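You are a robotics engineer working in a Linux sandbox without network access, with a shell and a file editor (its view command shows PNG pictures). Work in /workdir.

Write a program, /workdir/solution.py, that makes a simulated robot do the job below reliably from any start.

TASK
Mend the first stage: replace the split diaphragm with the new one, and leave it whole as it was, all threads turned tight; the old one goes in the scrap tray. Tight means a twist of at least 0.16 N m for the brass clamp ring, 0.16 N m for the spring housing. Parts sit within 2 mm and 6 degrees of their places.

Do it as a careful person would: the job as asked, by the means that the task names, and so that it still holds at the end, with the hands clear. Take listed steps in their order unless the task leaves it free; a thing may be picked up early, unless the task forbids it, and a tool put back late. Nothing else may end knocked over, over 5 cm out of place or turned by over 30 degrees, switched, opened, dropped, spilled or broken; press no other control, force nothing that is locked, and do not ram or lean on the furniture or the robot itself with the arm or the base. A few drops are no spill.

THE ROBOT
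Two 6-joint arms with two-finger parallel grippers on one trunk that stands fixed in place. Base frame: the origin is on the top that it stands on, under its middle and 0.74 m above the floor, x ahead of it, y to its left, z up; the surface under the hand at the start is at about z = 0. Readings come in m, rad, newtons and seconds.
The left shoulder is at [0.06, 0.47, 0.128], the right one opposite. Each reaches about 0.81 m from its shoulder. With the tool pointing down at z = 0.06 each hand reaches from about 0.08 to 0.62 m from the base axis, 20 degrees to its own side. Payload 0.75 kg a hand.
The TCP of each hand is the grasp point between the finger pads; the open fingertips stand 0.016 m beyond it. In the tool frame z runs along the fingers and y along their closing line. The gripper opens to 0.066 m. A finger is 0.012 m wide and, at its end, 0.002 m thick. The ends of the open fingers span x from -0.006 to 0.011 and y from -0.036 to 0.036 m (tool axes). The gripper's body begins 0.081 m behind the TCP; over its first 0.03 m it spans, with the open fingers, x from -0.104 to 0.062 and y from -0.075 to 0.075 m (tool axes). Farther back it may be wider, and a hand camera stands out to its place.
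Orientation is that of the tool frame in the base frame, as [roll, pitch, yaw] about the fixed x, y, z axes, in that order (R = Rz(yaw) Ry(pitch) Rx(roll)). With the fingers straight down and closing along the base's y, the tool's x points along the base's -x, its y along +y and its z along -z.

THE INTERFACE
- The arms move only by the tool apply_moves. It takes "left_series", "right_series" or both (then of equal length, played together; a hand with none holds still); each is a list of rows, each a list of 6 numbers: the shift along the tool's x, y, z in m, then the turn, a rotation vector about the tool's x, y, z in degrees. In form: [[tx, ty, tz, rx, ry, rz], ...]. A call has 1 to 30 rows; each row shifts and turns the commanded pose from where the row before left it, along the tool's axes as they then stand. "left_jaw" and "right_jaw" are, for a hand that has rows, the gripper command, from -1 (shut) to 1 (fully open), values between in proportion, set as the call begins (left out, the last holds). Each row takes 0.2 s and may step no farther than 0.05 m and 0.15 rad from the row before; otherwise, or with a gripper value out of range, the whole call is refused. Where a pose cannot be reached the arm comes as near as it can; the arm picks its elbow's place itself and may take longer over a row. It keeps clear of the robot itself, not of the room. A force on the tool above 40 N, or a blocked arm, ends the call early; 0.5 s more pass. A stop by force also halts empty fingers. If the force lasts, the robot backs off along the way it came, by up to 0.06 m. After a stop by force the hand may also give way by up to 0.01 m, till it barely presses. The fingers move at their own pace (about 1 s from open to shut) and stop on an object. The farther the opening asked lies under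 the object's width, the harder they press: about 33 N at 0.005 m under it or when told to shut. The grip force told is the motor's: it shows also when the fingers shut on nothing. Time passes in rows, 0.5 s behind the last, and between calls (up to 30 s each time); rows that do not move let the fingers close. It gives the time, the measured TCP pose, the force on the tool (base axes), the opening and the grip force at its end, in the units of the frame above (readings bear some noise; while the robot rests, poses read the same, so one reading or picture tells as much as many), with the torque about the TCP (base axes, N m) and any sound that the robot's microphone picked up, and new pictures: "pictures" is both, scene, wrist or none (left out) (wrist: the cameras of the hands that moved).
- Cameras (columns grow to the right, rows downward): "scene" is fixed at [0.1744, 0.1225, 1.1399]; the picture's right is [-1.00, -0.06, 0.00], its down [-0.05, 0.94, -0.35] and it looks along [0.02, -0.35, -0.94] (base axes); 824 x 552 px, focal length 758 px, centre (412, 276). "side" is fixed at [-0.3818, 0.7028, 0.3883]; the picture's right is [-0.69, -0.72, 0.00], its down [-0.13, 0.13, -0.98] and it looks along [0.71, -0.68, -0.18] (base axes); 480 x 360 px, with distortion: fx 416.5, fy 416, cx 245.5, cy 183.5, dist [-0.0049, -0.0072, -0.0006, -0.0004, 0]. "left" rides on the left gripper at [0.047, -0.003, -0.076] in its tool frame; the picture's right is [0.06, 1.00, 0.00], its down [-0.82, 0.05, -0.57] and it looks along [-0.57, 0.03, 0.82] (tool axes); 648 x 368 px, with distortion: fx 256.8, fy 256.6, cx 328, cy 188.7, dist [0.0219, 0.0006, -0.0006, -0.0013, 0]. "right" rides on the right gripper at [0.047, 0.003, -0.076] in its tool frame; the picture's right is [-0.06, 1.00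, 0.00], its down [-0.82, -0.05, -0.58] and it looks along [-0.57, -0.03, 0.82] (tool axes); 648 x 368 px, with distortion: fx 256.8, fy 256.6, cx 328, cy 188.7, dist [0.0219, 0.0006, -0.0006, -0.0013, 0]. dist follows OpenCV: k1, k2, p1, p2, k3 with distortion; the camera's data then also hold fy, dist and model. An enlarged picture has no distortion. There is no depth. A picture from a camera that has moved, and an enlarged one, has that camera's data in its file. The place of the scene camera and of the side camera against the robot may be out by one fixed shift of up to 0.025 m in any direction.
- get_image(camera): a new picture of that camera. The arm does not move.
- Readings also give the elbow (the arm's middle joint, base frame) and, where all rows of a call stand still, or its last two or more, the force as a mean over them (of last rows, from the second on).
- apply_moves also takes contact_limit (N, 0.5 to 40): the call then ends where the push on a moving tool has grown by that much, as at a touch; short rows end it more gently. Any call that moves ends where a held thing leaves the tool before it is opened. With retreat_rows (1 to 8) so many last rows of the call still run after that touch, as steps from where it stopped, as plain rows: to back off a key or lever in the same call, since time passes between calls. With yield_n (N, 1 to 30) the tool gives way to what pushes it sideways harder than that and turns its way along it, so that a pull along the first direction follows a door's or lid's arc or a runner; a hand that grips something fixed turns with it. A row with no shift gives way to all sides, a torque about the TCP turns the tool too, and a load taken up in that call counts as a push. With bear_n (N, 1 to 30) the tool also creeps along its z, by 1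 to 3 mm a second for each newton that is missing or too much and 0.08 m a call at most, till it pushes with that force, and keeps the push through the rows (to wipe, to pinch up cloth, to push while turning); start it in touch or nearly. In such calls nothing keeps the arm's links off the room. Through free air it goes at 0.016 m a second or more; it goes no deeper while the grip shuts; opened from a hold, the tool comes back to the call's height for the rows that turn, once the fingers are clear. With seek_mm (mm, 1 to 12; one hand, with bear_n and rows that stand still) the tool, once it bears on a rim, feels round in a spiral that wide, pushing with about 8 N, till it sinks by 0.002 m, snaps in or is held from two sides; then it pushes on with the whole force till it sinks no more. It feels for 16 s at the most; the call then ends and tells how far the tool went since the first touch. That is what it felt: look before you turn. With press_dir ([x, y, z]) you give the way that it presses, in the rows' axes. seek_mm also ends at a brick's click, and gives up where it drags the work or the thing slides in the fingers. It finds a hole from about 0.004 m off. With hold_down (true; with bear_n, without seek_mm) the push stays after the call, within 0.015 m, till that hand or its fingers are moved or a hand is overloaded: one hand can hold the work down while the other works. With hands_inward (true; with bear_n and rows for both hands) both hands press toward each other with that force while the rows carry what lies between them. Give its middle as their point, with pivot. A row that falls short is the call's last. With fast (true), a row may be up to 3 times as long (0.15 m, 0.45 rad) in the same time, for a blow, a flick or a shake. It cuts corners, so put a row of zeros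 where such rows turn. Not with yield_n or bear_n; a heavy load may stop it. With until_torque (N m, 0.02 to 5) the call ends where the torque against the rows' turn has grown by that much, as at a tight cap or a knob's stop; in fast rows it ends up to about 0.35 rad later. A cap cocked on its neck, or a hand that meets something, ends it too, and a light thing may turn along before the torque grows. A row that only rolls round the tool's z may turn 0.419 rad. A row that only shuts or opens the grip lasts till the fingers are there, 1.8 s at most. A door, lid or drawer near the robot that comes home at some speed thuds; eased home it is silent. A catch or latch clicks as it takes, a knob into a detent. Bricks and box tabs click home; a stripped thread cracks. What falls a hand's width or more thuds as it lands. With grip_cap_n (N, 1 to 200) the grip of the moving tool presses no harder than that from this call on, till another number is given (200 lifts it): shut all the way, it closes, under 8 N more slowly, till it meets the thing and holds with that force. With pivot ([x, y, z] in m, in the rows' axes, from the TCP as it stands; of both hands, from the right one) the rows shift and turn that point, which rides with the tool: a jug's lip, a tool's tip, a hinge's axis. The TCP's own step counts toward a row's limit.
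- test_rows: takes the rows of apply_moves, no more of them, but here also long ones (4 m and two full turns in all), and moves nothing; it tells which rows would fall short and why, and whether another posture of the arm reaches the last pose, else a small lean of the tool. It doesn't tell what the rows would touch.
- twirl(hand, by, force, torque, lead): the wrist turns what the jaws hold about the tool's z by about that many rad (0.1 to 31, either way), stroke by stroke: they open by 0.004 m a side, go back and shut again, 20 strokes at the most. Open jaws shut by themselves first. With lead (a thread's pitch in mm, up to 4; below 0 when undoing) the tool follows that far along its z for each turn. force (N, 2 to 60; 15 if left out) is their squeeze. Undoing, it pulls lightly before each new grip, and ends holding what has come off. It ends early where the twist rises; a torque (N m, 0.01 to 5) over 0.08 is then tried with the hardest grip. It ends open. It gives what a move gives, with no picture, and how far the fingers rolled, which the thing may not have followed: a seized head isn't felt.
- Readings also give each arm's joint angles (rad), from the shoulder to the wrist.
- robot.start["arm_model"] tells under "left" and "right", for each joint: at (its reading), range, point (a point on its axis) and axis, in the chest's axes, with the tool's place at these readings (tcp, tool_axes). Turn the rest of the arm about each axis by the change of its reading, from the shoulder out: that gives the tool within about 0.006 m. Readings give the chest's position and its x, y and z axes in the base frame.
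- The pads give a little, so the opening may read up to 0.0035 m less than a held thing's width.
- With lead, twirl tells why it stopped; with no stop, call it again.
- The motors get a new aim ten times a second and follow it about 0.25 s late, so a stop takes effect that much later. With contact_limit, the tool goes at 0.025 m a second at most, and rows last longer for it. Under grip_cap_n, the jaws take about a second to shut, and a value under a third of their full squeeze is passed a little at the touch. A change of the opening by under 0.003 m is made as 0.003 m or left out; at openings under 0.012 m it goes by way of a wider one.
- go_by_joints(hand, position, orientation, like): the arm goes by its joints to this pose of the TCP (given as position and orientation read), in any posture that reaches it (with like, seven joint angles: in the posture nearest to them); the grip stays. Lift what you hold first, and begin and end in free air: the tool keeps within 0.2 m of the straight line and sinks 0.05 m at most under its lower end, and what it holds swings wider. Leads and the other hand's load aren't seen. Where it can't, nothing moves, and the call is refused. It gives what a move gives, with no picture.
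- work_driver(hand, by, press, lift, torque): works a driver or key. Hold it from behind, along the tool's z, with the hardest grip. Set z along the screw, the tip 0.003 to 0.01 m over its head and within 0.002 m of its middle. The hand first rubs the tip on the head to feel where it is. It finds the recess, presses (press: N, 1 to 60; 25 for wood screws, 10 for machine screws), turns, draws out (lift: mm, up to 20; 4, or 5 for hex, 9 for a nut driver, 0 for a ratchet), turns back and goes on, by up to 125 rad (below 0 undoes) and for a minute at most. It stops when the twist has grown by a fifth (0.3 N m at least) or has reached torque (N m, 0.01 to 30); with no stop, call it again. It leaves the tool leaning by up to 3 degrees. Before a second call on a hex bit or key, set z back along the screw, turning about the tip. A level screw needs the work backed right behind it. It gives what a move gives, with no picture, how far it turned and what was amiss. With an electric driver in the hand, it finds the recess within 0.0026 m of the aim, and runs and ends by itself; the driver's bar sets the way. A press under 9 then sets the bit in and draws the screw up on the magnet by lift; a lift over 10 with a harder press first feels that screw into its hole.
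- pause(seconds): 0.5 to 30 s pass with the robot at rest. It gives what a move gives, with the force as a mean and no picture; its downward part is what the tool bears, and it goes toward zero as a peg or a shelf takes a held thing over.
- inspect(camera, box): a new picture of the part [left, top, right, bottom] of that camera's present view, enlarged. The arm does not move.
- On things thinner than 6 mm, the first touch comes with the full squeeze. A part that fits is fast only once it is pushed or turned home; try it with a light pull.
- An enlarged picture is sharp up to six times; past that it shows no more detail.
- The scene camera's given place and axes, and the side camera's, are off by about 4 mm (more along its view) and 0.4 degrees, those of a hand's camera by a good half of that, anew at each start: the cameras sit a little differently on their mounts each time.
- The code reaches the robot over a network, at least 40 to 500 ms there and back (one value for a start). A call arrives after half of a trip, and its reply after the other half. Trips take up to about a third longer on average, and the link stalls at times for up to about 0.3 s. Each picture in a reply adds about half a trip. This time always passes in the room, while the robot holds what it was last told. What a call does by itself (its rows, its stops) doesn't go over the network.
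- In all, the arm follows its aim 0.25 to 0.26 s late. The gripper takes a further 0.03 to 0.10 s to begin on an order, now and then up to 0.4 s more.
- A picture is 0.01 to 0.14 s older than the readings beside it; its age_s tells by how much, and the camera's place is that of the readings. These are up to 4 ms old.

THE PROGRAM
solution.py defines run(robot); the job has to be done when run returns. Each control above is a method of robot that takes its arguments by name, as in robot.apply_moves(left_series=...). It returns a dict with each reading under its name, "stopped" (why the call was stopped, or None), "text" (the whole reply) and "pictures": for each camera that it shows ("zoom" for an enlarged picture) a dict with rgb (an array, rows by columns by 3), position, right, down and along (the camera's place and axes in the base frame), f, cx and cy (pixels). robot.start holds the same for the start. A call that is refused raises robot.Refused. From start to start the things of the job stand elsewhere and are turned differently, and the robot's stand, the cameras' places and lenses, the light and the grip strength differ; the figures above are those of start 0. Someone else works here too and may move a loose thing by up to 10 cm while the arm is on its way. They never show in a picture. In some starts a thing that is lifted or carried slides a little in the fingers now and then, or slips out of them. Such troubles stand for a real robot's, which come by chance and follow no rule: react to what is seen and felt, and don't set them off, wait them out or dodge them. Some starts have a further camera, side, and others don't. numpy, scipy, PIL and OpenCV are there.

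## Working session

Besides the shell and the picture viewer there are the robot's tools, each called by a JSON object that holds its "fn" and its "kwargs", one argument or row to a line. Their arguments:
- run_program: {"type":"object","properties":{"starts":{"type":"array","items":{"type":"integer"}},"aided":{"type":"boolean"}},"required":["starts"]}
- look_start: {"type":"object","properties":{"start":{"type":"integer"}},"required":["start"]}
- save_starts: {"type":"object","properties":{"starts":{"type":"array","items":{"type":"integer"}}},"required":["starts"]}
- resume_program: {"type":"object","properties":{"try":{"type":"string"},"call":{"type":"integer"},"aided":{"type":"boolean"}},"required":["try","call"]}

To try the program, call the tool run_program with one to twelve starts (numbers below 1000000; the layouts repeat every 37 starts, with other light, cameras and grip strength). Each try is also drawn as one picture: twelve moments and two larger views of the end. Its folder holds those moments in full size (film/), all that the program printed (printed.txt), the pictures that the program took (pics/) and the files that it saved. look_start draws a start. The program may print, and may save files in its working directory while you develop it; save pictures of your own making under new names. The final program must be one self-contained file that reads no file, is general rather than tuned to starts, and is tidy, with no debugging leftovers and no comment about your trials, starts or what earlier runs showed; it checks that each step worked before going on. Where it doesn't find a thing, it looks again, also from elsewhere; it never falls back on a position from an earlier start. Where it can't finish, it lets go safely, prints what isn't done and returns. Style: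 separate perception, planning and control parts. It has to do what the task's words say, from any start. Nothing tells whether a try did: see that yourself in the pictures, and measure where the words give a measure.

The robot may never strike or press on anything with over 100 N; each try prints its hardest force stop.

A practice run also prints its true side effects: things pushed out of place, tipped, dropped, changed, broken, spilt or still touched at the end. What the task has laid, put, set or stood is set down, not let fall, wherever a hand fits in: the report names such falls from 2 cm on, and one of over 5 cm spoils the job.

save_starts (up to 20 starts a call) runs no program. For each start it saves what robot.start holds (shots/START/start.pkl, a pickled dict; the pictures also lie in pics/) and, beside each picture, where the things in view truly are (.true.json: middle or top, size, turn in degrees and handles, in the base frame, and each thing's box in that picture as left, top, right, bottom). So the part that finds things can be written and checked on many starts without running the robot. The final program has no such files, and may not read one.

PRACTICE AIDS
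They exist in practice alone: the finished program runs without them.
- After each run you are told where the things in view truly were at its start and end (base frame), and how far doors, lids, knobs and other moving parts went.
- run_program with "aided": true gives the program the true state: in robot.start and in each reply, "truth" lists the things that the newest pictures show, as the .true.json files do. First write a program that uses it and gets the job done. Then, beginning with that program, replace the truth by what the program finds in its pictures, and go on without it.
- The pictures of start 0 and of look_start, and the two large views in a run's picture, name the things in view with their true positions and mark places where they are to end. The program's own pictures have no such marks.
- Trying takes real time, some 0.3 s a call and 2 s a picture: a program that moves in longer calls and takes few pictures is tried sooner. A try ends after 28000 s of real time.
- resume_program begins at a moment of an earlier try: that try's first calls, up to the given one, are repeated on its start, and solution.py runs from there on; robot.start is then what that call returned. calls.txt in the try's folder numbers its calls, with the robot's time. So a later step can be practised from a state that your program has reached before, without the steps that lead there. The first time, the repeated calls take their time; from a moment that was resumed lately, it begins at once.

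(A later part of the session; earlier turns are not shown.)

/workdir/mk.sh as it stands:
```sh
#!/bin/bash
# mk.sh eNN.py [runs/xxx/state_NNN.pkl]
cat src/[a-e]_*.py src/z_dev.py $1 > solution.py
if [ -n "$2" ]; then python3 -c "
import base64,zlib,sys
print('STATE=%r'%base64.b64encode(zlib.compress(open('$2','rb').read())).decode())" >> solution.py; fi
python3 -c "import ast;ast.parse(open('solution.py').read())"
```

```bash
cd /workdir && cat src/e_job.py
```

```text
# =============================================================================
# The job
# =============================================================================

TRIES = 6                       # for each step
SURE = 0.45                     # share of a part's edges that have to be seen
HEIGHT_DOUBT = 6.5 * MM         # how far the table may be from where it is reckoned
TWIST = 0.35                    # N m beyond the wrist's friction: the thread is then at its stop
WRIST_STIFFNESS = 10.0          # N m / rad
SETBACKS = Trouble, ValueError  # the latter comes from a fit that has nothing to go by
TCP = np.zeros(3)


class Job:
    """The steps of the repair, each of which checks its own outcome and can be tried anew."""

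    def __init__(self, robot):
        self.arm = Arm(robot)
        self.bench = Bench(self.arm.chain.points[0])
        self.held = self.point = None   # the part in the hand, and its underside's middle in the tool frame

    # ---- looking for things ----

    def look_round(self, near, reach=None):
        """Pictures of the table round a place, each with the point that it is aimed at."""
        for place, lean, aim in lookouts(near):
            self.go_over(place, TCP, 0.0, lean=lean)
            yield self.arm.look(aim + lattice(reach, reach) * [0.6, 1.0, 1.0] if reach else None), aim

    def survey(self):
        """Find the holder and the tray, learn the arm's errors on the way and choose where to park the parts."""
        arm, bench, rig = self.arm, self.bench, self.arm.rig
        rig.errors = np.zeros(13)
        for view, aim in self.look_round(np.r_[bench.shoulder + [0.19, 0.14], 0.0]):
            bench.holder = spot_plate(view, aim, 0.2)
            if bench.holder is not None:
                break
        else:
            raise Trouble("the first stage is not to be seen")
        bench.holder, _ = calibrate(rig, bench.holder, [view], spans=(0.08, 0.05, 0.03, 0.015))
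        views = [arm.look(bench.holder_outline())]
        bench.holder, share = calibrate(rig, bench.holder, views)
        for yaw, back, height in ((-1.7, 0.10, 0.2), (1.7, 0.04, 0.2), (0.0, 0.025, 0.175)):
            if share < 0.35:
                raise Trouble("the pictures of the holder do not agree")
            arm.travel(at_height(bench.holder, height) - back * about_z(yaw)[:, 0], yaw, UPRIGHT)
            views.append(arm.look(bench.holder_outline()))
            bench.holder, share = calibrate(rig, bench.holder, views, spans=(0.06, 0.03, 0.015, 0.008))
        arm.travel([at_height(bench.holder[:2] + [-0.03, 0.05], 0.185), [0.21, bench.holder[1] + 0.2, 0.17]],
                   0.0, (0.3, 0.0))
        fingers = arm.look(arm.where() + np.array([[10, -40, 16], [-4, 40, 16]]) * MM @ arm.axes.T)
        bench.holder, share = calibrate(rig, bench.holder, views, fingers, spans=(0.03, 0.015, 0.008))
        if share < 0.7:
            raise Trouble("the pictures of the holder do not agree")
        self.find_tray()
        for order in (PARKING_ORDER, PARKING_ORDER[::-1]):
            bench.spots = {OLD_DIAPHRAGM: bench.spots[OLD_DIAPHRAGM]}
            if all(self.choose_spot(part) for part in order):
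                return
        raise Trouble("there is no room to put the parts down")

    def find_tray(self):
        """Find the tray and a spot in it, a little short of its middle so that the hand keeps off what is behind."""
        bench = self.bench
        for view, aim in self.look_round(bench.holder + [0.0, 0.2, 0.0] if bench.tray is None else bench.tray):
            tray = spot_tray(view, aim, 0.15)
            if tray is not None:
                bench.tray = tray
                bench.spots[OLD_DIAPHRAGM] = at_height(tray, TRAY_FLOOR) - [0.01, 0.0, 0.0]
                return
        raise Trouble("the scrap tray is not to be seen")

    def check_holder(self):
        """Make sure of the holder's place from over it; if it has gone, find it before starting anew."""
        bench = self.bench
        holder, count = follow_holder(self.arm.look(bench.holder_outline()), bench.holder)
        if count >= 25:
            bench.holder = holder
            return
        for view, aim in self.look_round(bench.holder):
            holder = spot_plate(view, aim, 0.15)
            if holder is not None:
                bench.holder = follow_holder(view, holder)[0]
                break
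        raise Trouble("the holder was not where it had been")

    def search(self, part):
        """How a loose part seems to be, as (form, place, tilt), beginning with where it was last."""
        bench = self.bench
        last = bench.places.get(part)
        if last is not None:
            yield part, last, LEVEL
            with suppress(Trouble):
                self.find_tray()
        for view, aim in self.look_round(bench.holder - [0.0, 0.17, 0.0] if last is None else last, 0.13):
            if part is NEW_DIAPHRAGM:
                places = [spot_blue_disc(view, at_height(aim, z), 0.15) for z in (BOARD_TOP, 0.0)]
            else:
                places = spot_standing(view, part.shape, bench.standing_places(part, aim, 0.13))
            lying = self.sight_lying_housing(view, aim) if part is HOUSING else []
            standing = [self.sight(part, place) for place in places if place is not None]
            yield from ((LYING_HOUSING, found.place, found.tilt) for found in lying)
            yield from ((part, found.place, LEVEL) for found in standing if found)

    def choose_spot(self, part):
        """Settle where a part is to be put down; tells whether there is such a spot."""
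        bench = self.bench
        for spot in bench.parking_spots(part):
            if self.arm.can_reach(spot + part.hold * UP, bench.usual_yaw(spot), margin=8 * MM):
                bench.spots[part] = spot
                return True
        return False

    def spot_for(self, part):
        if part not in self.bench.spots:
            self.find_tray()
        if part not in self.bench.spots and not self.choose_spot(part):
            raise Trouble("there is no room to put it down")
        return self.bench.spots[part]

    # ---- measuring from close by ----

    def sight(self, part, place, **doubts):
        """The part as it is seen near a place, or None."""
        found = fit_shape(self.arm.look(part.outline(place)), part.shape, place, **doubts)
        return found if found.share > SURE else None

    def sight_lying_housing(self, view, aim):
        """Look closely at each patch in a view that could be the housing on its side."""
        fits = [fit_best(self.arm.look(LYING_HOUSING.outline(guesses[0][0])), LYING_SHAPE, guesses,
                         reach=10 * MM, doubt=0.9 * MM, sway=0.05)
                for guesses in spot_lying_housing(view, aim, 0.15)
                if guesses[0][0][1] > self.bench.holder[1] - BESIDE]
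        return [found for found in fits if found.share > 0.8 * SURE]

    def sight_on_body(self, part, **doubts):
        """The uppermost part on the body as it is seen, where it should be or stuck a little higher, or None."""
        bench = self.bench
        self.check_holder()
        others = [(BODY_SHAPE, at_height(bench.axis, 0.0))]
        others += [(other.shape, at_height(bench.axis, other.seat)) for other in bench.stack[:-1]]
        place = at_height(bench.axis, bench.height_of(part))
        return (self.sight(part, place, others=others, **doubts)
                or self.sight(part, place + 5 * MM * UP, others=others, doubt=2.5 * MM, sway=0.15))

    def sight_in_hand(self):
        """See how the part hangs in the fingers; returns the hand's lean that would set it upright."""
        arm, part = self.arm, self.held
        place, closing = arm.where(self.point), arm.axes[:2, 1]
        guesses = [(place + higher * UP, arm.tilt + slant * closing)
                   for higher in (1.5 * MM, -6 * MM) for slant in (0.0, -0.14, 0.14)]
        found = fit_best(arm.look(part.outline(place)), part.shape, guesses, doubt=2.5 * MM, sway=0.06)
        if found.share < SURE:
            self.put_away()
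            raise Trouble("it was not to be made out between the fingers")
        self.point = arm.in_tool(found.place)
        slant = (found.tilt - arm.tilt) @ closing
        return (-slant, 0.0) if abs(slant) > 0.035 else UPRIGHT

    def locate(self, part):
        """Bring the open hand over a part, wherever that is, and return its form and its exact place."""
        arm, bench = self.arm, self.bench
        if part in bench.stack:
            self.hover(part, at_height(bench.axis, bench.top - part.height + 3 * MM), bench.usual_yaw(bench.axis))
            found = self.sight_on_body(part)
            if found:
                height = bench.height_of(part)
                return part, found.place if found.place[2] > height + 1.5 * MM else at_height(found.place, height)
            bench.stack.remove(part)
            bench.places[part] = at_height(bench.axis, 0.0)
        for form, place, tilt in self.search(part):
            holds = bench.holds_for(part, form, place, tilt)
            hold = next((hold for hold in holds if arm.can_reach(place + form.hold * UP, *hold)), None)
            if hold:
                self.hover(form, place, *hold)
                found = self.sight(form, place, reach=8 * MM, tilt=tilt, sway=0.01 if form is part else 0.06)
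                if found:
                    bench.places[part] = found.place
                    return form, found.place
        raise Trouble("it is nowhere to be found within reach")

    # ---- handling ----

    def go_over(self, place, point, yaw, **options):
        """Carry a point of the tool high over everything, then down to the place."""
        arm = self.arm
        high = (self.bench.top if self.held else HOUSING_TOP) + 20 * MM + max(FINGERTIP - point[2], 0.0)
        now = arm.where(point)
        if norm(now[:2] - place[:2]) < 0.03 and abs(yaw - arm.yaw) < 0.3:
            return arm.travel(place, yaw, point=point, **options)
        if now[2] < high - 5 * MM:
            arm.travel(at_height(now, high), point=point, rest=0)
        arm.travel([at_height(place, max(high, place[2])), place], yaw, point=point, **options)

    def hover(self, part, place, yaw, lean=UPRIGHT):
        """Open fingers just over a part."""
        self.go_over(place + (part.height + 12 * MM) * UP, part.tips, yaw, lean=lean,
                     opening=FULL_OPENING, grip_cap_n=part.squeeze)

    def grip(self, part, place, again=False):
        """Close the fingers on a part; again tells that they are round it already."""
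        arm, goal = self.arm, place + part.hold * UP
        fixed = part in self.bench.stack and not again
        leeway = np.array([0.7 * MM if part.thread else 1.2 * MM, 0.7 * MM if fixed else 1.2 * MM,
                           max(1.5 * MM if again else 1.0 * MM, part.hold / 6)])
        for attempt in range(3):
            if attempt or not again:
                arm.travel(goal + 8 * MM * UP, point=part.tips, pace=0.02, opening=part.width + 14 * MM)
            if arm.approach(goal, part.tips, leeway):
                break
        else:
            raise Trouble("the hand does not come to rest where it should")
        point = arm.in_tool(place) * [1.0, 0.0, 1.0]
        if part.thread:
            arm.relax(opening=0.0)
        arm.shut(part.width)
        self.held, self.point = part, point

    def let_go(self):
        """Leave the part where it is, and the open fingers over it."""
        arm, part = self.arm, self.held
        arm.relax()
        arm.set_jaws(part.width + 14 * MM)
        self.held = None
        arm.lift(part.height - part.hold + 12 * MM)
        arm.set_jaws(FULL_OPENING)

    def pick(self, part):
        """Take a part from the body or the table.  One that can only be had at a slant is first stood elsewhere."""
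        arm, bench = self.arm, self.bench
        form, place = self.locate(part)
        self.grip(form, place)
        self.held, on_body = part, part in bench.stack
        if on_body and part.thread:
            self.unscrew()
        if on_body:
            bench.stack.remove(part)
            bench.undone = 0.0
        bench.places.pop(part, None)
        start = arm.where(self.point)
        arm.lift(12 * MM, pace=0.004)
        if on_body:
            arm.travel(at_height(start, part.below + 15 * MM), point=self.point, pace=0.015)
        elif form is part and arm.lean == UPRIGHT:
            bench.spots.setdefault(part, place)
        else:
            if form is not part:
                self.swing_upright(form)
            self.put_away()
            raise Trouble("it first had to be stood where the upright hand can take it")

    def swing_upright(self, form):
        """Raise a lying part by its neck until it hangs, then hold it fast."""
        self.arm.lift(self.held.height - 22 * MM, pace=0.005)
        self.arm.set_jaws(0.0, grip_cap_n=self.held.squeeze)
        self.arm.shut(form.width)

    def set_down(self, place):
        """Lower the held part until it stands, let go and see that it has stayed."""
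        arm, bench, part = self.arm, self.bench, self.held
        self.go_over(place + 25 * MM * UP, self.point, bench.usual_yaw(place), lean=UPRIGHT)
        arm.travel(place + HEIGHT_DOUBT * UP, lean=self.sight_in_hand(), point=self.point, pace=0.01)
        touches = arm.press(at_height(arm.where(self.point), place[2] - HEIGHT_DOUBT), self.point, LOOSELY)
        if not touches or arm.where(self.point)[2] > place[2] + HEIGHT_DOUBT:
            bench.spots.pop(part, None)
            raise Trouble("it does not come to stand where it was to")
        bench.places[part] = arm.where(self.point)
        self.let_go()
        if not self.sight(part, bench.places[part]):
            raise Trouble("it has not stayed where it was put")

    def park(self):
        self.set_down(self.spot_for(self.held))

    # ---- the threads ----

    def turn_part(self, angle, **options):
        """Turn the held part along its thread; tells whether the twist has stopped it."""
        before = self.arm.roll_angle
        stopped = self.arm.roll(angle, -LEAD * angle, **options)
        self.bench.undone -= self.arm.roll_angle - before
        return stopped

    def regrip(self, roll_angle):
        """Let go of the threaded part, turn the wrist back and take the part anew."""
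        arm, part = self.arm, self.held
        place = at_height(arm.where(self.point), self.bench.height_of(part))
        arm.relax(opening=part.width + 12 * MM)
        self.held = None
        arm.roll(roll_angle - arm.roll_angle)
        if norm(arm.tilt) > 0.018:
            arm.travel([place + (part.hold + over) * UP for over in (7 * MM, 4 * MM)], lean=UPRIGHT, point=part.tips)
        found = self.sight(part, place, reach=3 * MM) or self.sight(part, place, doubt=2 * MM)
        if not found:
            raise Trouble("it is not to be seen on its thread")
        self.grip(part, found.place, again=True)

    def comes_off(self):
        """Try the held part with a light pull."""
        arm = self.arm
        before = arm.where(self.point)[2]
        arm.lift(3 * MM, free=False, rest=2)
        if arm.where(self.point)[2] - before > 2.4 * MM:
            return True
        arm.lift(before - arm.where(self.point)[2], free=False)
        return False

    def unscrew(self):
        """Turn the held part stroke by stroke until it comes off.  A tight one is first broken loose slowly."""
        bench, part = self.bench, self.held
        if bench.undone >= part.full_turn and self.comes_off():
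            return
        if bench.undone < 1.0:
            self.turn_part(-0.3, pace=0.06)
        for _ in range(9):
            self.turn_part(-ROLL_LIMIT - self.arm.roll_angle, until_torque=0.3)
            if bench.undone > part.full_turn + 0.3 and self.comes_off():
                return
            self.regrip(ROLL_LIMIT)
        raise Trouble("it does not come off its thread")

    def screw(self):
        """Run the part down its thread under a light push, more slowly near the end, and tighten it."""
        arm, bench = self.arm, self.bench
        bench.undone, idle = self.held.full_turn, []
        for _ in range(24):
            if arm.roll_angle > ROLL_LIMIT - 0.1:
                self.regrip(-ROLL_LIMIT)
                arm.lift(-1 * MM, free=False, rest=0)
            pace = 0.2 if bench.undone > 8.0 else 0.1
            stopped = self.turn_part(min(ROLL_LIMIT - arm.roll_angle, 29 * pace), pace=pace, until_torque=0.15)
            friction = np.median(idle) if idle else 0.1
            if (stopped or arm.twist > friction + 0.12) and self.tighten(friction):
                if bench.undone > 3.0:
                    raise Trouble("it sticks on its thread")
                bench.undone = 0.0
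                return
            if bench.undone < -10.0:
                break
            idle += [] if stopped else [arm.twist]
        bench.undone = self.held.full_turn
        raise Trouble("it does not get tight")

    def tighten(self, friction):
        """Turn on in small steps up to the thread's stop; returns False if the twist does not keep up."""
        arm, twist = self.arm, 0.0
        for count in range(30):
            if arm.roll_angle > ROLL_LIMIT:
                self.regrip(0.0)
            self.turn_part((TWIST + 0.2 - np.clip(twist, 0.0, TWIST)) / WRIST_STIFFNESS)
            twist = arm.twist - friction
            if twist > TWIST or (count > 4 and twist < 0.05):
                break
        return twist > TWIST

    # ---- putting a part in ----

    def lower_in(self):
        """Lower the held part into its place.  If it catches, aim anew, then press firmly, then try a little aside."""
        arm, bench, part = self.arm, self.bench, self.held
        yaw = bench.usual_yaw(bench.axis)
        for inward in (0.3 * MM, 1.0 * MM, -0.6 * MM):
            self.go_over(at_height(bench.axis, part.below + 20 * MM), self.point, yaw, lean=UPRIGHT)
            self.check_holder()
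            lean = self.sight_in_hand()
            if part.thread and (lean != UPRIGHT or abs(self.point[0] - part.tips[0]) > 2 * MM):
                self.park()
                raise Trouble("it does not hang true enough in the fingers for its thread")
            aim = bench.axis + inward * arm.axes[:2, 0]
            if lean != UPRIGHT or part.below > part.entry + 10 * MM:
                arm.travel([at_height(aim, part.below + 15 * MM), at_height(aim, part.entry + 15 * MM)],
                           lean=lean, point=self.point, pace=0.02)
            arm.approach(at_height(aim, part.entry + 3 * MM), self.point, np.array([0.45, 0.45, 2.5]) * MM)
            for firmly in (False, False, True):
                arm.press(at_height(aim, part.seat - 3 * MM), self.point, firmly=firmly)
                if arm.where(self.point)[2] < part.seat + part.thread + 1.5 * MM:
                    return
                arm.ease_over(aim, self.point)
            arm.lift(part.below + 5 * MM - arm.where(self.point)[2], pace=0.006)
        raise Trouble("it does not go down to its seat")

    def seated(self, part):
        """How far a part that sits level on its seat is off the body's axis."""
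        found = self.sight_on_body(part, doubt=1.5 * MM, sway=0.05)
        if not found or abs(found.place[2] - part.seat) > 1.6 * MM or norm(found.tilt) > 0.07:
            raise Trouble("it does not sit as it should")
        return found.place[:2] - self.bench.axis

    # ---- the steps ----

    def take_off(self, part):
        if not self.held:
            self.pick(part)
        self.park()

    def scrap(self, part):
        bench = self.bench
        if not self.held:
            self.pick(part)
        self.find_tray()
        self.park()
        self.find_tray()
        if not within(bench.places[part], bench.tray, TRAY_HALF - part.radius):
            raise Trouble("it is not in the tray")

    def put_on(self, part):
        bench = self.bench
        if not self.held:
            self.pick(part)
        self.lower_in()
        bench.stack.append(part)
        if part.thread:
            self.screw()
        else:
            self.arm.ease_over(bench.axis, self.point)
        self.let_go()
        offset = self.seated(part)
        for _ in range(2):
            if not part.thread and norm(offset) > 1.1 * MM:
                self.grip(part, at_height(bench.axis + offset, part.seat))
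                self.arm.ease_over(bench.axis, self.point)
                self.let_go()
                offset = self.seated(part)
        if norm(offset) > 1.9 * MM:
            raise Trouble("it sits off the middle")

    def steps(self):
        """What is to be done, in its order: (words, action)."""
        return ([("find the first stage and the scrap tray", self.survey)]
                + [(f"take off the {part.name}", partial(self.take_off, part)) for part in UPPER_PARTS[::-1]]
                + [("put the split diaphragm in the scrap tray", partial(self.scrap, OLD_DIAPHRAGM))]
                + [(f"fit the {part.name}", partial(self.put_on, part)) for part in [NEW_DIAPHRAGM] + UPPER_PARTS])

    # ---- when something goes wrong ----

    def attempt(self, words, action):
        """Do one step, trying anew from wherever a trouble has left things; tells whether it worked."""
        for _ in range(TRIES):
            try:
                action()
                return True
            except SETBACKS as trouble:
                print(f"Trying to {words}: {trouble}.")
                with suppress(*SETBACKS):
                    self.recover()
        return False

    def recover(self):
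        """Free the hand and raise it.  It keeps hold of a part that it carries."""
        arm, bench, part = self.arm, self.bench, self.held
        loose = part and part not in bench.stack
        if loose and not arm.gripped and arm.opening > 3 * MM:
            with suppress(Trouble):
                self.put_away()
        if loose and arm.opening < 3 * MM:
            if norm(arm.where()[:2] - bench.axis) < 20 * MM:
                bench.stack.append(part)
                bench.undone = part.full_turn
            else:
                bench.places[part] = at_height(arm.where(self.point), 0.0)
            self.held = None
        if self.held in bench.stack or not self.held:
            self.held = None
            arm.relax(opening=arm.opening + 14 * MM)
        self.rise()

    def rise(self, over=0.05):
        arm = self.arm
        arm.relax()
        arm.lift(max(self.bench.top + over - arm.where()[2], 0.0))

    def put_away(self):
        """Feel the way down to a free spot with a part that may hang anyhow, and leave it there."""
        arm, bench, part = self.arm, self.bench, self.held
        self.rise()
        spot, longest = self.spot_for(part), part.tips + part.height * UP
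        arm.travel([at_height(spot, bench.top + 20 * MM), spot + 10 * MM * UP], bench.usual_yaw(spot), UPRIGHT, longest)
        arm.press(spot + 2 * MM * UP, part.tips, LOOSELY)
        bench.places[part] = spot
        self.let_go()

    def withdraw(self):
        """End with the hand empty and clear of everything."""
        if self.held:
            self.put_away()
        self.rise(0.11)


def run(robot):
    job = Job(robot)
    steps = job.steps()
    while steps and job.attempt(*steps[0]):
        steps.pop(0)
    job.attempt("draw the hand back", job.withdraw)
    print("Not done: " + "; ".join(words for words, _ in steps) + "." if steps else "The first stage is mended.")
```

```bash
cd /workdir && sed -n 190,215p src/c_plan.py; sed -n 1,12p src/d_ctl.py; cat e20.py; cat src/z_dev.py
```

```text
                if np.all(points[:, 2] > self.ground(points, obstacles, margin) - 1.5 * MM):
                    yield hold

    def parking_spots(self, part):
        """Spots where a part can stand and be taken again, nearest to the holder first.

        The other parts' spots have to stay within the hand's reach too.
        """
        taken = {other: spot for other, spot in self.spots.items() if other is not part}
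        obstacles = [Obstacle(spot, other.radius, other.height) for other, spot in taken.items()]
        obstacles += [Obstacle(self.holder, *FITTINGS), Obstacle(self.holder, norm(PLATE_HALF), PLATE_TOP),
                      Obstacle(self.tray, 66 * MM, TRAY_RIM)] + self.obstacles(part)
        grid = [np.array([x, y, 0.0]) for x in np.arange(0.12, 0.33, 0.01) for y in np.arange(-0.28, 0.06, 0.01)]
        grid.sort(key=lambda place: norm(place[:2] - self.holder[:2]))
        for margin, spot in itertools.product((10 * MM, 3 * MM), grid):
            itself = [Obstacle(spot, part.radius, part.height)]
            if (all(norm(spot[:2] - thing.place[:2]) > part.radius + thing.radius + margin for thing in obstacles)
                    and hand_clearance(spot, self.usual_yaw(spot), part.hold - 3 * MM, obstacles) > margin
                    and all(hand_clearance(place, self.usual_yaw(place), other.hold - 3 * MM, itself) > margin
                            for other, place in taken.items())):
                yield spot


# =============================================================================
# Control
# =============================================================================

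ROLL_LIMIT = 2.88                         # of the wrist, either way
BLOCKED = 15.0                            # N beyond the joints' friction
EXACT = (0.35 * MM, 0.35 * MM, 1.0 * MM)  # leeways along the tool's axes
LOOSELY = (2 * MM, 2 * MM, 1 * MM)


def main(r):
    job=Job(r); r.job=job; go_on(job,0)


import pickle, contextlib, traceback, base64, zlib, sys, io
np.set_printoptions(precision=3, suppress=True, linewidth=200)
STATE=None
PARTS={p.name:p for p in [OLD_DIAPHRAGM,NEW_DIAPHRAGM]+UPPER_PARTS}
NAMES={'split diaphragm':['split diaphragm'],'new diaphragm':['new diaphragm'],'thrust ring':['white thrust ring'],'clamp ring':['brass clamp ring'],'spring pad':['black spring pad'],'spring with its guide':['main spring','red spring guide'],'spring housing':['spring housing']}
def chain_names():
    f=sys._getframe(2); out=[]
    while f:
        n=f.f_code.co_name
        if n in('main','go_on','run','attempt'): break
        if not n.startswith(('_','<')) and n not in('g','shift','wrapped','turn_part'): out.append(n)
        f=f.f_back
    return '.'.join(out[::-1][-3:])
class Log:
    def __init__(self, robot):
        self._r=robot; self.start=robot.start; self.Refused=robot.Refused; self.log=[('start',{},self._strip(robot.start))]; self.n=0; self.truth={}; self._tr(robot.start); self.job=None; self.pending=None; self.fits=[]
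    def _tr(self,r):
        for t in r.get('truth',[]) or []:
            o=self.truth.get(t['name']); self.truth[t['name']]=t
            if o and 'centre' in t and t['name'] not in sum(NAMES.values(),[]) and (norm(np.array(o['centre'])-t['centre'])>0.0025 or abs(o.get('yaw',0)-t.get('yaw',0))>3): print(f"!! #{self.n} MOVED {t['name']} {o['centre']} {o.get('yaw')} -> {t['centre']} {t.get('yaw')}")
    def _strip(self,r):
        d={k:v for k,v in r.items() if k!='pictures'}
        d['pictures']={c:{k:v for k,v in p.items() if k!='rgb'} for c,p in (r.get('pictures') or {}).items()}
        return d
    def __getattr__(self,name):
        f=getattr(self._r,name)
        def g(**k):
            r=f(**k); self.n+=1; self._tr(r)
            d=self._strip(r); d['by']=chain_names()
            if self.job is not None: d['rig']=self.job.arm.rig.errors.copy()
            self.log.append((name,k,d))
            for c,p in (r.get('pictures') or {}).items(): cv2.imwrite(f'c{self.n:03d}_{c}.png',p['rgb'][:,:,::-1])
            if name=='apply_moves' and self.job is not None:
                a=self.job.arm; a._note(r); tell(self.job,d['by'])
            return r
        return g
    def save(self): pickle.dump(self.log,open('log.pkl','wb')); pickle.dump(self.fits,open('fits.pkl','wb'))
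def extra(r):
    return ' | '.join(l for l in r['text'].split('\n') if not l.startswith(('left_','right_','chest','time_s','right joints','truth')))[:300]
def tell(job,tag):
    a=job.arm; r=a.reading; rv=np.degrees(turn_vector(a.axes@pointing_down(a.yaw).T)); point=job.point if job.held else (0,0,FINGERTIP)
    print(f"#{a.robot.n} {tag} t={r['time_s']:.0f} {'p' if job.held else 'tips'}={(a.where(point)*1e3).round(1)} tilt={rv[:2].round(1)} j6={a.joints[5]:.2f} F={[round(f) for f in r['right_contact_force']]} Tz={r['right_torque'][2]} w={r['right_gripper_width']*1e3:.1f} {extra(r)}")
def truth_of(r,names):
    now={t['name']:t for t in r.log[-1][2].get('truth',[])}
    return ' ; '.join(f"{n.split()[0]} {[round(v*1e3) for v in now[n]['centre'][:2]+now[n]['foot_top_z'][:1]]} y{now[n]['yaw']:.0f} t{now[n]['tilt']}" for n in names if n in now)
LOG=None
def spy(name,show):
    f=globals()[name]
    def wrapped(*a,**k):
        out=f(*a,**k); show(out,*a,**k); return out
    globals()[name]=wrapped
def show_fit(f,view,shape,guess,**k):
    fr=sys._getframe(2); part=None
    while fr and part is None: part=fr.f_locals.get('part'); fr=fr.f_back
    by=chain_names()
    LOG.fits.append(dict(n=LOG.n,part=part.name,by=by,guess=guess,k={a:b for a,b in k.items() if a!='others'},place=f.place,tilt=f.tilt,share=f.share,holder=LOG.job.bench.holder,stack=[p.name for p in LOG.job.bench.stack]))
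    print(f"  #{LOG.n} fit {by} {part.name[:12]} d={((f.place-guess)*1e3).round(1)} at {(f.place*1e3).round(1)} tilt={np.degrees(f.tilt).round(1)} share={f.share:.2f} | {truth_of(LOG,NAMES[part.name]+['first stage body'])}")
spy('fit_shape',show_fit)
spy('follow_holder',lambda o,*a,**k: print(f'  #{LOG.n} holder {(o[0][:2]*1e3).round(1)} {o[0][2]:.3f} n={o[1]}'))
spy('calibrate',lambda o,rig,*a,**k: print(f'  #{LOG.n} calibrate {(o[0][:2]*1e3).round(1)} share={o[1]:.2f} {(rig.errors*1e3).round(1)}'))
spy('spot_outline',lambda o,*a,**k: print(f'  #{LOG.n} outline {[p.round(3).tolist() for p in o]} | '+truth_of(LOG,['scrap tray','first stage body','spring housing'])))
spy('spot_blue_disc',lambda o,*a,**k: print(f'  #{LOG.n} blue {o}'))
class Pk(pickle.Pickler):
    def persistent_id(self,o): return o.name if isinstance(o,Part) else None
class Un(pickle.Unpickler):
    def persistent_load(self,n): return PARTS[n]
def MARK(job,what,**k):
    a=job.arm; r=a.robot
    d=dict(job={n:v for n,v in vars(job).items() if n not in('arm','bench')},bench=vars(job.bench),arm={n:v for n,v in vars(a).items() if n not in('robot','chain','rig')},errors=a.rig.errors,start=r.log[0][2],n=r.n,stage=job.stage,what=what,k=k,truth=r.truth)
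    d['arm']['reading']=r._strip(a.reading)
    with open(f'state_{r.n:03d}.pkl','wb') as f: Pk(f).dump(d)
    print(f'== mark {r.n} {what} stage {job.stage}')
def restore(r):
    d=Un(io.BytesIO(zlib.decompress(base64.b64decode(STATE)))).load()
    s=dict(d['start']); s['pictures']={'right':dict(s['pictures']['right'],rgb=np.zeros((368,648,3),np.uint8))}
    r.start=s; r.log=[('start',{},d['start'])]+[('old',{},{})]*d['n']; r.n=d['n']; r.truth=d['truth']
    job=Job(r); vars(job).update(d['job']); vars(job.bench).update(d['bench']); vars(job.arm).update(d['arm']); job.arm.rig.errors=d['errors']; r.job=job
    return job,d
def go_on(job,first,last=99):
    for i,(words,action) in enumerate(job.steps()):
        if first<=i<=last:
            job.stage=i; MARK(job,'stage')
            if not job.attempt(words,action): print('GAVE UP',words); MARK(job,'gaveup'); break
    else: print('ALL DONE')
    job.withdraw(); job.arm.robot.get_image(camera='scene')
_recover=Job.recover
def recover(job):
    MARK(job,'trouble'); _recover(job)
Job.recover=recover
spy('spot_standing',lambda o,*a,**k: print(f'  #{LOG.n} standing {[(p*1e3).round().tolist() for p in o]}'))
def run(robot):
    global LOG
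    with open('out.txt','w',buffering=1) as f, contextlib.redirect_stdout(f):
        r=LOG=Log(robot)
        try: main(r)
        except Exception:
            traceback.print_exc(file=f)
            with contextlib.suppress(Exception): MARK(r.job,'failed'); r.get_image(camera='right'); print([t for t in r.log[-1][2].get('truth',[]) if t['name'] in sum(NAMES.values(),[])])
        finally: r.save()
```

```bash
cd /workdir && ./mk.sh e20.py && wc -l solution.py
```

```text
1738 solution.py
```

{"fn": "run_program", "kwargs": {
  "starts": [111,112,113,114,115,116,117,118,119,120,121,122],
  "aided": true
}}

```text
start 111: the program ran to its end; ended at 747 s after 487 calls; force stops 0; side effects: none; picture: runs/048_start111/film.png
truly, at the start (base frame, m): first stage body middle [0.273, -0.318, 0.045], turned -115.0 degrees; new diaphragm middle [0.281, -0.492, 0.023], turned -112.0 degrees; spring housing middle [0.273, -0.318, 0.108], turned -115.0 degrees; reducer scrap top [0.303, -0.118, 0.004], turned -102.0 degrees; first stage leaflet middle [0.485, -0.27, 0.133], turned -87.0 degrees; new part board middle [0.278, -0.49, 0.009], turned -112.0 degrees; orange towel middle [0.248, 0.31, 0.019], its own corners [[0.218, 0.262, 0.003], [0.162, 0.346, 0.003], [0.197, 0.359, 0.04], [0.371, 0.225, 0.003]], 36% lying open; scrap tray middle [0.303, -0.118, 0.011], turned -102.0 degrees
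truly, at the end (base frame, m): first stage body middle [0.272, -0.317, 0.045], turned -114.0 degrees; new diaphragm middle [0.272, -0.318, 0.091], turned 13.0 degrees; spring housing middle [0.272, -0.317, 0.108], turned 122.0 degrees; split diaphragm middle [0.294, -0.117, 0.01], turned -61.0 degrees; reducer scrap top [0.304, -0.118, 0.004], turned -102.0 degrees; first stage leaflet middle [0.485, -0.27, 0.133], turned -87.0 degrees; new part board middle [0.277, -0.49, 0.009], turned -112.0 degrees; orange towel middle [0.248, 0.31, 0.019], its own corners [[0.218, 0.262, 0.003], [0.162, 0.346, 0.003], [0.197, 0.359, 0.04], [0.371, 0.225, 0.003]], 36% lying open; scrap tray middle [0.304, -0.118, 0.011], turned -102.0 degrees

start 112: the program ran to its end; ended at 709 s after 530 calls; force stops 0; side effects: none; picture: runs/048_start112/film.png
truly, at the start (base frame, m): first stage body middle [0.291, -0.349, 0.045], turned -81.0 degrees; new diaphragm middle [0.314, -0.533, 0.023], turned -89.0 degrees; spring housing middle [0.291, -0.349, 0.108], turned -81.0 degrees; reducer scrap top [0.319, -0.114, 0.004], turned -79.0 degrees; orange towel middle [0.248, 0.31, 0.019], its own corners [[0.218, 0.262, 0.003], [0.162, 0.346, 0.003], [0.197, 0.359, 0.04], [0.371, 0.225, 0.003]], 36% lying open; first stage leaflet middle [0.508, -0.289, 0.133], turned -93.0 degrees; new part board middle [0.31, -0.533, 0.009], turned -89.0 degrees; scrap tray middle [0.319, -0.114, 0.011], turned -79.0 degrees
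truly, at the end (base frame, m): first stage body middle [0.291, -0.348, 0.045], turned -81.0 degrees; new diaphragm middle [0.29, -0.348, 0.091], turned 26.0 degrees; spring housing middle [0.291, -0.348, 0.108], turned -64.0 degrees; split diaphragm middle [0.307, -0.116, 0.01], turned -16.0 degrees; reducer scrap top [0.32, -0.114, 0.004], turned -79.0 degrees; first stage leaflet middle [0.508, -0.289, 0.133], turned -93.0 degrees; new part board middle [0.309, -0.533, 0.009], turned -89.0 degrees; scrap tray middle [0.32, -0.114, 0.011], turned -79.0 degrees; orange towel middle [0.248, 0.31, 0.019], its own corners [[0.218, 0.262, 0.003], [0.162, 0.346, 0.003], [0.197, 0.359, 0.04], [0.371, 0.225, 0.003]], 36% lying open

start 113: the program ran to its end; ended at 673 s after 487 calls; force stops 0; side effects: none; picture: runs/048_start113/film.png
truly, at the start (base frame, m): first stage body middle [0.275, -0.31, 0.045], turned -82.0 degrees; new diaphragm middle [0.3, -0.526, 0.023], turned -57.0 degrees; spring housing middle [0.275, -0.31, 0.108], turned -82.0 degrees; reducer scrap top [0.311, -0.132, 0.004], turned -91.0 degrees; first stage leaflet middle [0.505, -0.304, 0.133], turned -98.0 degrees; new part board middle [0.296, -0.528, 0.009], turned -57.0 degrees; orange towel middle [0.247, 0.31, 0.019], its own corners [[0.218, 0.262, 0.003], [0.162, 0.346, 0.003], [0.197, 0.359, 0.04], [0.371, 0.226, 0.003]], 36% lying open; scrap tray middle [0.311, -0.132, 0.011], turned -91.0 degrees
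truly, at the end (base frame, m): first stage body middle [0.272, -0.309, 0.045], turned -80.0 degrees; new diaphragm middle [0.272, -0.309, 0.091], turned 65.0 degrees; spring housing middle [0.272, -0.309, 0.108], turned 157.0 degrees; split diaphragm middle [0.298, -0.128, 0.01], turned -26.0 degrees; reducer scrap top [0.311, -0.132, 0.004], turned -91.0 degrees; first stage leaflet middle [0.505, -0.304, 0.133], turned -98.0 degrees; scrap tray middle [0.311, -0.132, 0.011], turned -91.0 degrees; new part board middle [0.296, -0.528, 0.009], turned -57.0 degrees; orange towel middle [0.247, 0.31, 0.019], its own corners [[0.218, 0.262, 0.003], [0.162, 0.346, 0.003], [0.197, 0.359, 0.04], [0.371, 0.226, 0.003]], 36% lying open

start 114: the program ran to its end; ended at 632 s after 478 calls; force stops 0; side effects: none; picture: runs/048_start114/film.png
truly, at the start (base frame, m): first stage body middle [0.285, -0.335, 0.045], turned -83.0 degrees; new diaphragm middle [0.308, -0.487, 0.023], turned -81.0 degrees; spring housing middle [0.285, -0.335, 0.108], turned -83.0 degrees; reducer scrap top [0.309, -0.126, 0.004], turned -87.0 degrees; first stage leaflet middle [0.506, -0.318, 0.133], turned -85.0 degrees; new part board middle [0.304, -0.487, 0.009], turned -81.0 degrees; orange towel middle [0.247, 0.31, 0.019], its own corners [[0.218, 0.262, 0.003], [0.162, 0.346, 0.003], [0.197, 0.359, 0.04], [0.371, 0.226, 0.003]], 36% lying open; scrap tray middle [0.309, -0.126, 0.011], turned -87.0 degrees
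truly, at the end (base frame, m): first stage body middle [0.283, -0.335, 0.045], turned -82.0 degrees; new diaphragm middle [0.283, -0.335, 0.091], turned 39.0 degrees; spring housing middle [0.283, -0.335, 0.108], turned 156.0 degrees; split diaphragm middle [0.301, -0.127, 0.01], turned -22.0 degrees; reducer scrap top [0.309, -0.126, 0.004], turned -87.0 degrees; first stage leaflet middle [0.506, -0.318, 0.133], turned -85.0 degrees; new part board middle [0.304, -0.487, 0.009], turned -81.0 degrees; scrap tray middle [0.309, -0.126, 0.011], turned -87.0 degrees; orange towel middle [0.247, 0.31, 0.019], its own corners [[0.218, 0.262, 0.003], [0.162, 0.346, 0.003], [0.197, 0.359, 0.04], [0.371, 0.226, 0.003]], 36% lying open

start 115: the program ran to its end; ended at 657 s after 483 calls; force stops 0; side effects: none; picture: runs/048_start115/film.png
truly, at the start (base frame, m): first stage body middle [0.268, -0.306, 0.045], turned -88.0 degrees; new diaphragm middle [0.316, -0.535, 0.023], turned -112.0 degrees; spring housing middle [0.268, -0.306, 0.108], turned -88.0 degrees; reducer scrap top [0.315, -0.132, 0.004], turned -84.0 degrees; first stage leaflet middle [0.512, -0.342, 0.133], turned -83.0 degrees; new part board middle [0.313, -0.533, 0.009], turned -112.0 degrees; orange towel middle [0.248, 0.31, 0.019], its own corners [[0.218, 0.262, 0.003], [0.162, 0.346, 0.003], [0.197, 0.359, 0.04], [0.371, 0.225, 0.003]], 36% lying open; scrap tray middle [0.315, -0.132, 0.011], turned -84.0 degrees
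truly, at the end (base frame, m): first stage body middle [0.267, -0.306, 0.045], turned -87.0 degrees; new diaphragm middle [0.268, -0.306, 0.091], turned 15.0 degrees; spring housing middle [0.267, -0.306, 0.108], turned 150.0 degrees; split diaphragm middle [0.305, -0.131, 0.01], turned -34.0 degrees; reducer scrap top [0.316, -0.132, 0.004], turned -84.0 degrees; first stage leaflet middle [0.512, -0.342, 0.133], turned -83.0 degrees; scrap tray middle [0.316, -0.132, 0.011], turned -84.0 degrees; orange towel middle [0.248, 0.31, 0.019], its own corners [[0.218, 0.262, 0.003], [0.162, 0.346, 0.003], [0.197, 0.359, 0.04], [0.371, 0.225, 0.003]], 36% lying open; new part board middle [0.312, -0.533, 0.009], turned -112.0 degrees

start 116: the program ran to its end; ended at 789 s after 509 calls; force stops 0; side effects: none; picture: runs/048_start116/film.png
truly, at the start (base frame, m): first stage body middle [0.283, -0.334, 0.045], turned -102.0 degrees; new diaphragm middle [0.271, -0.535, 0.023], turned -109.0 degrees; spring housing middle [0.283, -0.334, 0.108], turned -102.0 degrees; reducer scrap top [0.32, -0.135, 0.004], turned -82.0 degrees; first stage leaflet middle [0.493, -0.335, 0.133], turned -91.0 degrees; orange towel middle [0.247, 0.31, 0.019], its own corners [[0.218, 0.262, 0.003], [0.162, 0.346, 0.003], [0.197, 0.359, 0.04], [0.371, 0.226, 0.003]], 36% lying open; scrap tray middle [0.32, -0.135, 0.011], turned -82.0 degrees; new part board middle [0.268, -0.534, 0.009], turned -109.0 degrees
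truly, at the end (base frame, m): first stage body middle [0.283, -0.334, 0.045], turned -102.0 degrees; spring housing middle [0.283, -0.334, 0.108], turned 135.0 degrees; split diaphragm middle [0.306, -0.134, 0.01], turned -42.0 degrees; reducer scrap top [0.319, -0.135, 0.004], turned -82.0 degrees; first stage leaflet middle [0.493, -0.335, 0.133], turned -91.0 degrees; scrap tray middle [0.319, -0.135, 0.011], turned -82.0 degrees; new part board middle [0.267, -0.534, 0.009], turned -109.0 degrees; orange towel middle [0.247, 0.31, 0.019], its own corners [[0.218, 0.262, 0.003], [0.162, 0.346, 0.003], [0.197, 0.359, 0.04], [0.371, 0.226, 0.003]], 36% lying open

start 117: the program ran to its end; ended at 661 s after 498 calls; force stops 0; side effects: none; picture: runs/048_start117/film.png
truly, at the start (base frame, m): first stage body middle [0.278, -0.3, 0.045], turned -110.0 degrees; new diaphragm middle [0.309, -0.493, 0.023], turned -101.0 degrees; spring housing middle [0.278, -0.3, 0.108], turned -110.0 degrees; reducer scrap top [0.303, -0.123, 0.004], turned -87.0 degrees; orange towel middle [0.247, 0.31, 0.019], its own corners [[0.218, 0.262, 0.003], [0.162, 0.346, 0.003], [0.197, 0.359, 0.04], [0.371, 0.226, 0.003]], 36% lying open; new part board middle [0.305, -0.492, 0.009], turned -101.0 degrees; first stage leaflet middle [0.502, -0.268, 0.133], turned -95.0 degrees
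truly, at the end (base frame, m): first stage body middle [0.278, -0.3, 0.045], turned -110.0 degrees; new diaphragm middle [0.278, -0.3, 0.091], turned 26.0 degrees; spring housing middle [0.278, -0.3, 0.108], turned 128.0 degrees; split diaphragm middle [0.295, -0.12, 0.01], turned -58.0 degrees; reducer scrap top [0.304, -0.123, 0.004], turned -87.0 degrees; first stage leaflet middle [0.502, -0.268, 0.133], turned -95.0 degrees; scrap tray middle [0.304, -0.123, 0.011], turned -87.0 degrees; new part board middle [0.305, -0.492, 0.009], turned -101.0 degrees; orange towel middle [0.247, 0.31, 0.019], its own corners [[0.218, 0.262, 0.003], [0.162, 0.346, 0.003], [0.197, 0.359, 0.04], [0.371, 0.226, 0.003]], 36% lying open

start 118: the program ran to its end; ended at 720 s after 494 calls; force stops 0; side effects: none; picture: runs/048_start118/film.png
truly, at the start (base frame, m): first stage body middle [0.273, -0.298, 0.045], turned -99.0 degrees; new diaphragm middle [0.296, -0.514, 0.023], turned -59.0 degrees; spring housing middle [0.273, -0.298, 0.108], turned -99.0 degrees; reducer scrap top [0.31, -0.14, 0.004], turned -90.0 degrees; new part board middle [0.292, -0.516, 0.009], turned -59.0 degrees; first stage leaflet middle [0.483, -0.296, 0.133], turned -95.0 degrees; orange towel middle [0.247, 0.31, 0.019], its own corners [[0.218, 0.262, 0.003], [0.162, 0.346, 0.003], [0.197, 0.359, 0.04], [0.371, 0.226, 0.003]], 36% lying open; teal swim shirt middle [0.287, -0.829, 0.032], its own corners (two of the hem, then the upper outer ends) [[0.366, -0.824, 0.001], [0.294, -0.833, 0.001], [0.238, -0.731, 0.001], [0.342, -0.906, 0.001]], the middle of its top edge [0.203, -0.807, 0.005], 21% lying open; scrap tray middle [0.31, -0.14, 0.011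], turned -90.0 degrees
truly, at the end (base frame, m): first stage body middle [0.272, -0.298, 0.045], turned -99.0 degrees; new diaphragm middle [0.273, -0.298, 0.091], turned 69.0 degrees; spring housing middle [0.272, -0.298, 0.108], turned 137.0 degrees; split diaphragm middle [0.299, -0.14, 0.01], turned -47.0 degrees; reducer scrap top [0.311, -0.139, 0.004], turned -90.0 degrees; first stage leaflet middle [0.483, -0.296, 0.133], turned -95.0 degrees; scrap tray middle [0.311, -0.139, 0.011], turned -90.0 degrees; new part board middle [0.292, -0.516, 0.009], turned -59.0 degrees; orange towel middle [0.247, 0.31, 0.019], its own corners [[0.218, 0.262, 0.003], [0.162, 0.346, 0.003], [0.197, 0.359, 0.04], [0.371, 0.226, 0.003]], 36% lying open

start 119: the program ran to its end; ended at 721 s after 481 calls; force stops 0; side effects: none; picture: runs/048_start119/film.png
truly, at the start (base frame, m): first stage body middle [0.273, -0.301, 0.045], turned -79.0 degrees; new diaphragm middle [0.278, -0.485, 0.023], turned -119.0 degrees; spring housing middle [0.273, -0.301, 0.108], turned -79.0 degrees; reducer scrap top [0.308, -0.132, 0.004], turned -97.0 degrees; orange towel middle [0.247, 0.31, 0.019], its own corners [[0.218, 0.262, 0.003], [0.162, 0.346, 0.003], [0.197, 0.359, 0.04], [0.371, 0.226, 0.003]], 36% lying open; new part board middle [0.275, -0.483, 0.009], turned -119.0 degrees; first stage leaflet middle [0.495, -0.293, 0.133], turned -85.0 degrees
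truly, at the end (base frame, m): first stage body middle [0.272, -0.301, 0.045], turned -78.0 degrees; new diaphragm middle [0.272, -0.301, 0.091], turned 8.0 degrees; spring housing middle [0.272, -0.301, 0.108], turned 158.0 degrees; split diaphragm middle [0.298, -0.132, 0.01], turned -25.0 degrees; reducer scrap top [0.308, -0.132, 0.004], turned -97.0 degrees; first stage leaflet middle [0.495, -0.293, 0.133], turned -85.0 degrees; scrap tray middle [0.308, -0.132, 0.011], turned -97.0 degrees; new part board middle [0.275, -0.483, 0.009], turned -120.0 degrees; orange towel middle [0.247, 0.31, 0.019], its own corners [[0.218, 0.262, 0.003], [0.162, 0.346, 0.003], [0.197, 0.359, 0.04], [0.371, 0.226, 0.003]], 36% lying open

start 120: the program ran to its end; ended at 699 s after 480 calls; force stops 0; side effects: none; picture: runs/048_start120/film.png
truly, at the start (base frame, m): first stage body middle [0.283, -0.315, 0.045], turned -127.0 degrees; new diaphragm middle [0.312, -0.487, 0.023], turned -98.0 degrees; spring housing middle [0.283, -0.315, 0.108], turned -127.0 degrees; reducer scrap top [0.333, -0.103, 0.004], turned -80.0 degrees; new part board middle [0.308, -0.487, 0.009], turned -98.0 degrees; first stage leaflet middle [0.503, -0.316, 0.133], turned -91.0 degrees; orange towel middle [0.247, 0.31, 0.019], its own corners [[0.218, 0.262, 0.003], [0.162, 0.346, 0.003], [0.197, 0.359, 0.04], [0.371, 0.226, 0.003]], 36% lying open
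truly, at the end (base frame, m): first stage body middle [0.282, -0.315, 0.045], turned -126.0 degrees; new diaphragm middle [0.281, -0.315, 0.091], turned 24.0 degrees; spring housing middle [0.282, -0.315, 0.108], turned 113.0 degrees; split diaphragm middle [0.319, -0.104, 0.01], turned -68.0 degrees; reducer scrap top [0.333, -0.103, 0.004], turned -80.0 degrees; first stage leaflet middle [0.503, -0.316, 0.133], turned -91.0 degrees; new part board middle [0.308, -0.487, 0.009], turned -98.0 degrees; scrap tray middle [0.333, -0.103, 0.011], turned -80.0 degrees; orange towel middle [0.247, 0.31, 0.019], its own corners [[0.218, 0.262, 0.003], [0.162, 0.346, 0.003], [0.197, 0.359, 0.04], [0.371, 0.226, 0.003]], 36% lying open

start 121: the program ran to its end; ended at 757 s after 468 calls; force stops 0; side effects: none; picture: runs/048_start121/film.png
truly, at the start (base frame, m): first stage body middle [0.279, -0.309, 0.045], turned -96.0 degrees; new diaphragm middle [0.285, -0.506, 0.023], turned -102.0 degrees; spring housing middle [0.279, -0.309, 0.108], turned -96.0 degrees; reducer scrap top [0.306, -0.134, 0.004], turned -91.0 degrees; first stage leaflet middle [0.471, -0.287, 0.133], turned -91.0 degrees; new part board middle [0.281, -0.505, 0.009], turned -102.0 degrees; orange towel middle [0.248, 0.31, 0.019], its own corners [[0.218, 0.262, 0.003], [0.162, 0.346, 0.003], [0.197, 0.359, 0.04], [0.371, 0.225, 0.003]], 36% lying open; scrap tray middle [0.306, -0.134, 0.011], turned -91.0 degrees
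truly, at the end (base frame, m): first stage body middle [0.279, -0.309, 0.045], turned -96.0 degrees; new diaphragm middle [0.279, -0.309, 0.091], turned 24.0 degrees; spring housing middle [0.279, -0.309, 0.108], turned 142.0 degrees; split diaphragm middle [0.297, -0.135, 0.01], turned -41.0 degrees; reducer scrap top [0.306, -0.134, 0.004], turned -91.0 degrees; first stage leaflet middle [0.471, -0.287, 0.133], turned -91.0 degrees; scrap tray middle [0.306, -0.134, 0.011], turned -91.0 degrees; new part board middle [0.281, -0.505, 0.009], turned -102.0 degrees; orange towel middle [0.248, 0.31, 0.019], its own corners [[0.218, 0.262, 0.003], [0.162, 0.346, 0.003], [0.197, 0.359, 0.04], [0.371, 0.225, 0.003]], 36% lying open

start 122: the program ran to its end; ended at 783 s after 581 calls; force stops 0; side effects: none; picture: runs/048_start122/film.png
truly, at the start (base frame, m): first stage body middle [0.265, -0.334, 0.045], turned -99.0 degrees; new diaphragm middle [0.295, -0.504, 0.023], turned -87.0 degrees; spring housing middle [0.265, -0.334, 0.108], turned -99.0 degrees; reducer scrap top [0.304, -0.104, 0.004], turned -90.0 degrees; first stage leaflet middle [0.479, -0.359, 0.133], turned -88.0 degrees; new part board middle [0.291, -0.504, 0.009], turned -87.0 degrees; orange towel middle [0.247, 0.31, 0.019], its own corners [[0.218, 0.262, 0.003], [0.162, 0.346, 0.003], [0.197, 0.359, 0.04], [0.371, 0.226, 0.003]], 36% lying open; scrap tray middle [0.304, -0.104, 0.011], turned -90.0 degrees
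truly, at the end (base frame, m): first stage body middle [0.264, -0.336, 0.045], turned -97.0 degrees; new diaphragm middle [0.263, -0.335, 0.091], turned 38.0 degrees; spring housing middle [0.264, -0.336, 0.108], turned 102.0 degrees; split diaphragm middle [0.296, -0.1, 0.01], turned -41.0 degrees; reducer scrap top [0.305, -0.103, 0.004], turned -90.0 degrees; first stage leaflet middle [0.479, -0.359, 0.133], turned -88.0 degrees; new part board middle [0.291, -0.504, 0.009], turned -87.0 degrees; orange towel middle [0.247, 0.31, 0.019], its own corners [[0.218, 0.262, 0.003], [0.162, 0.346, 0.003], [0.197, 0.359, 0.04], [0.371, 0.226, 0.003]], 36% lying open; scrap tray middle [0.305, -0.103, 0.011], turned -90.0 degrees
```

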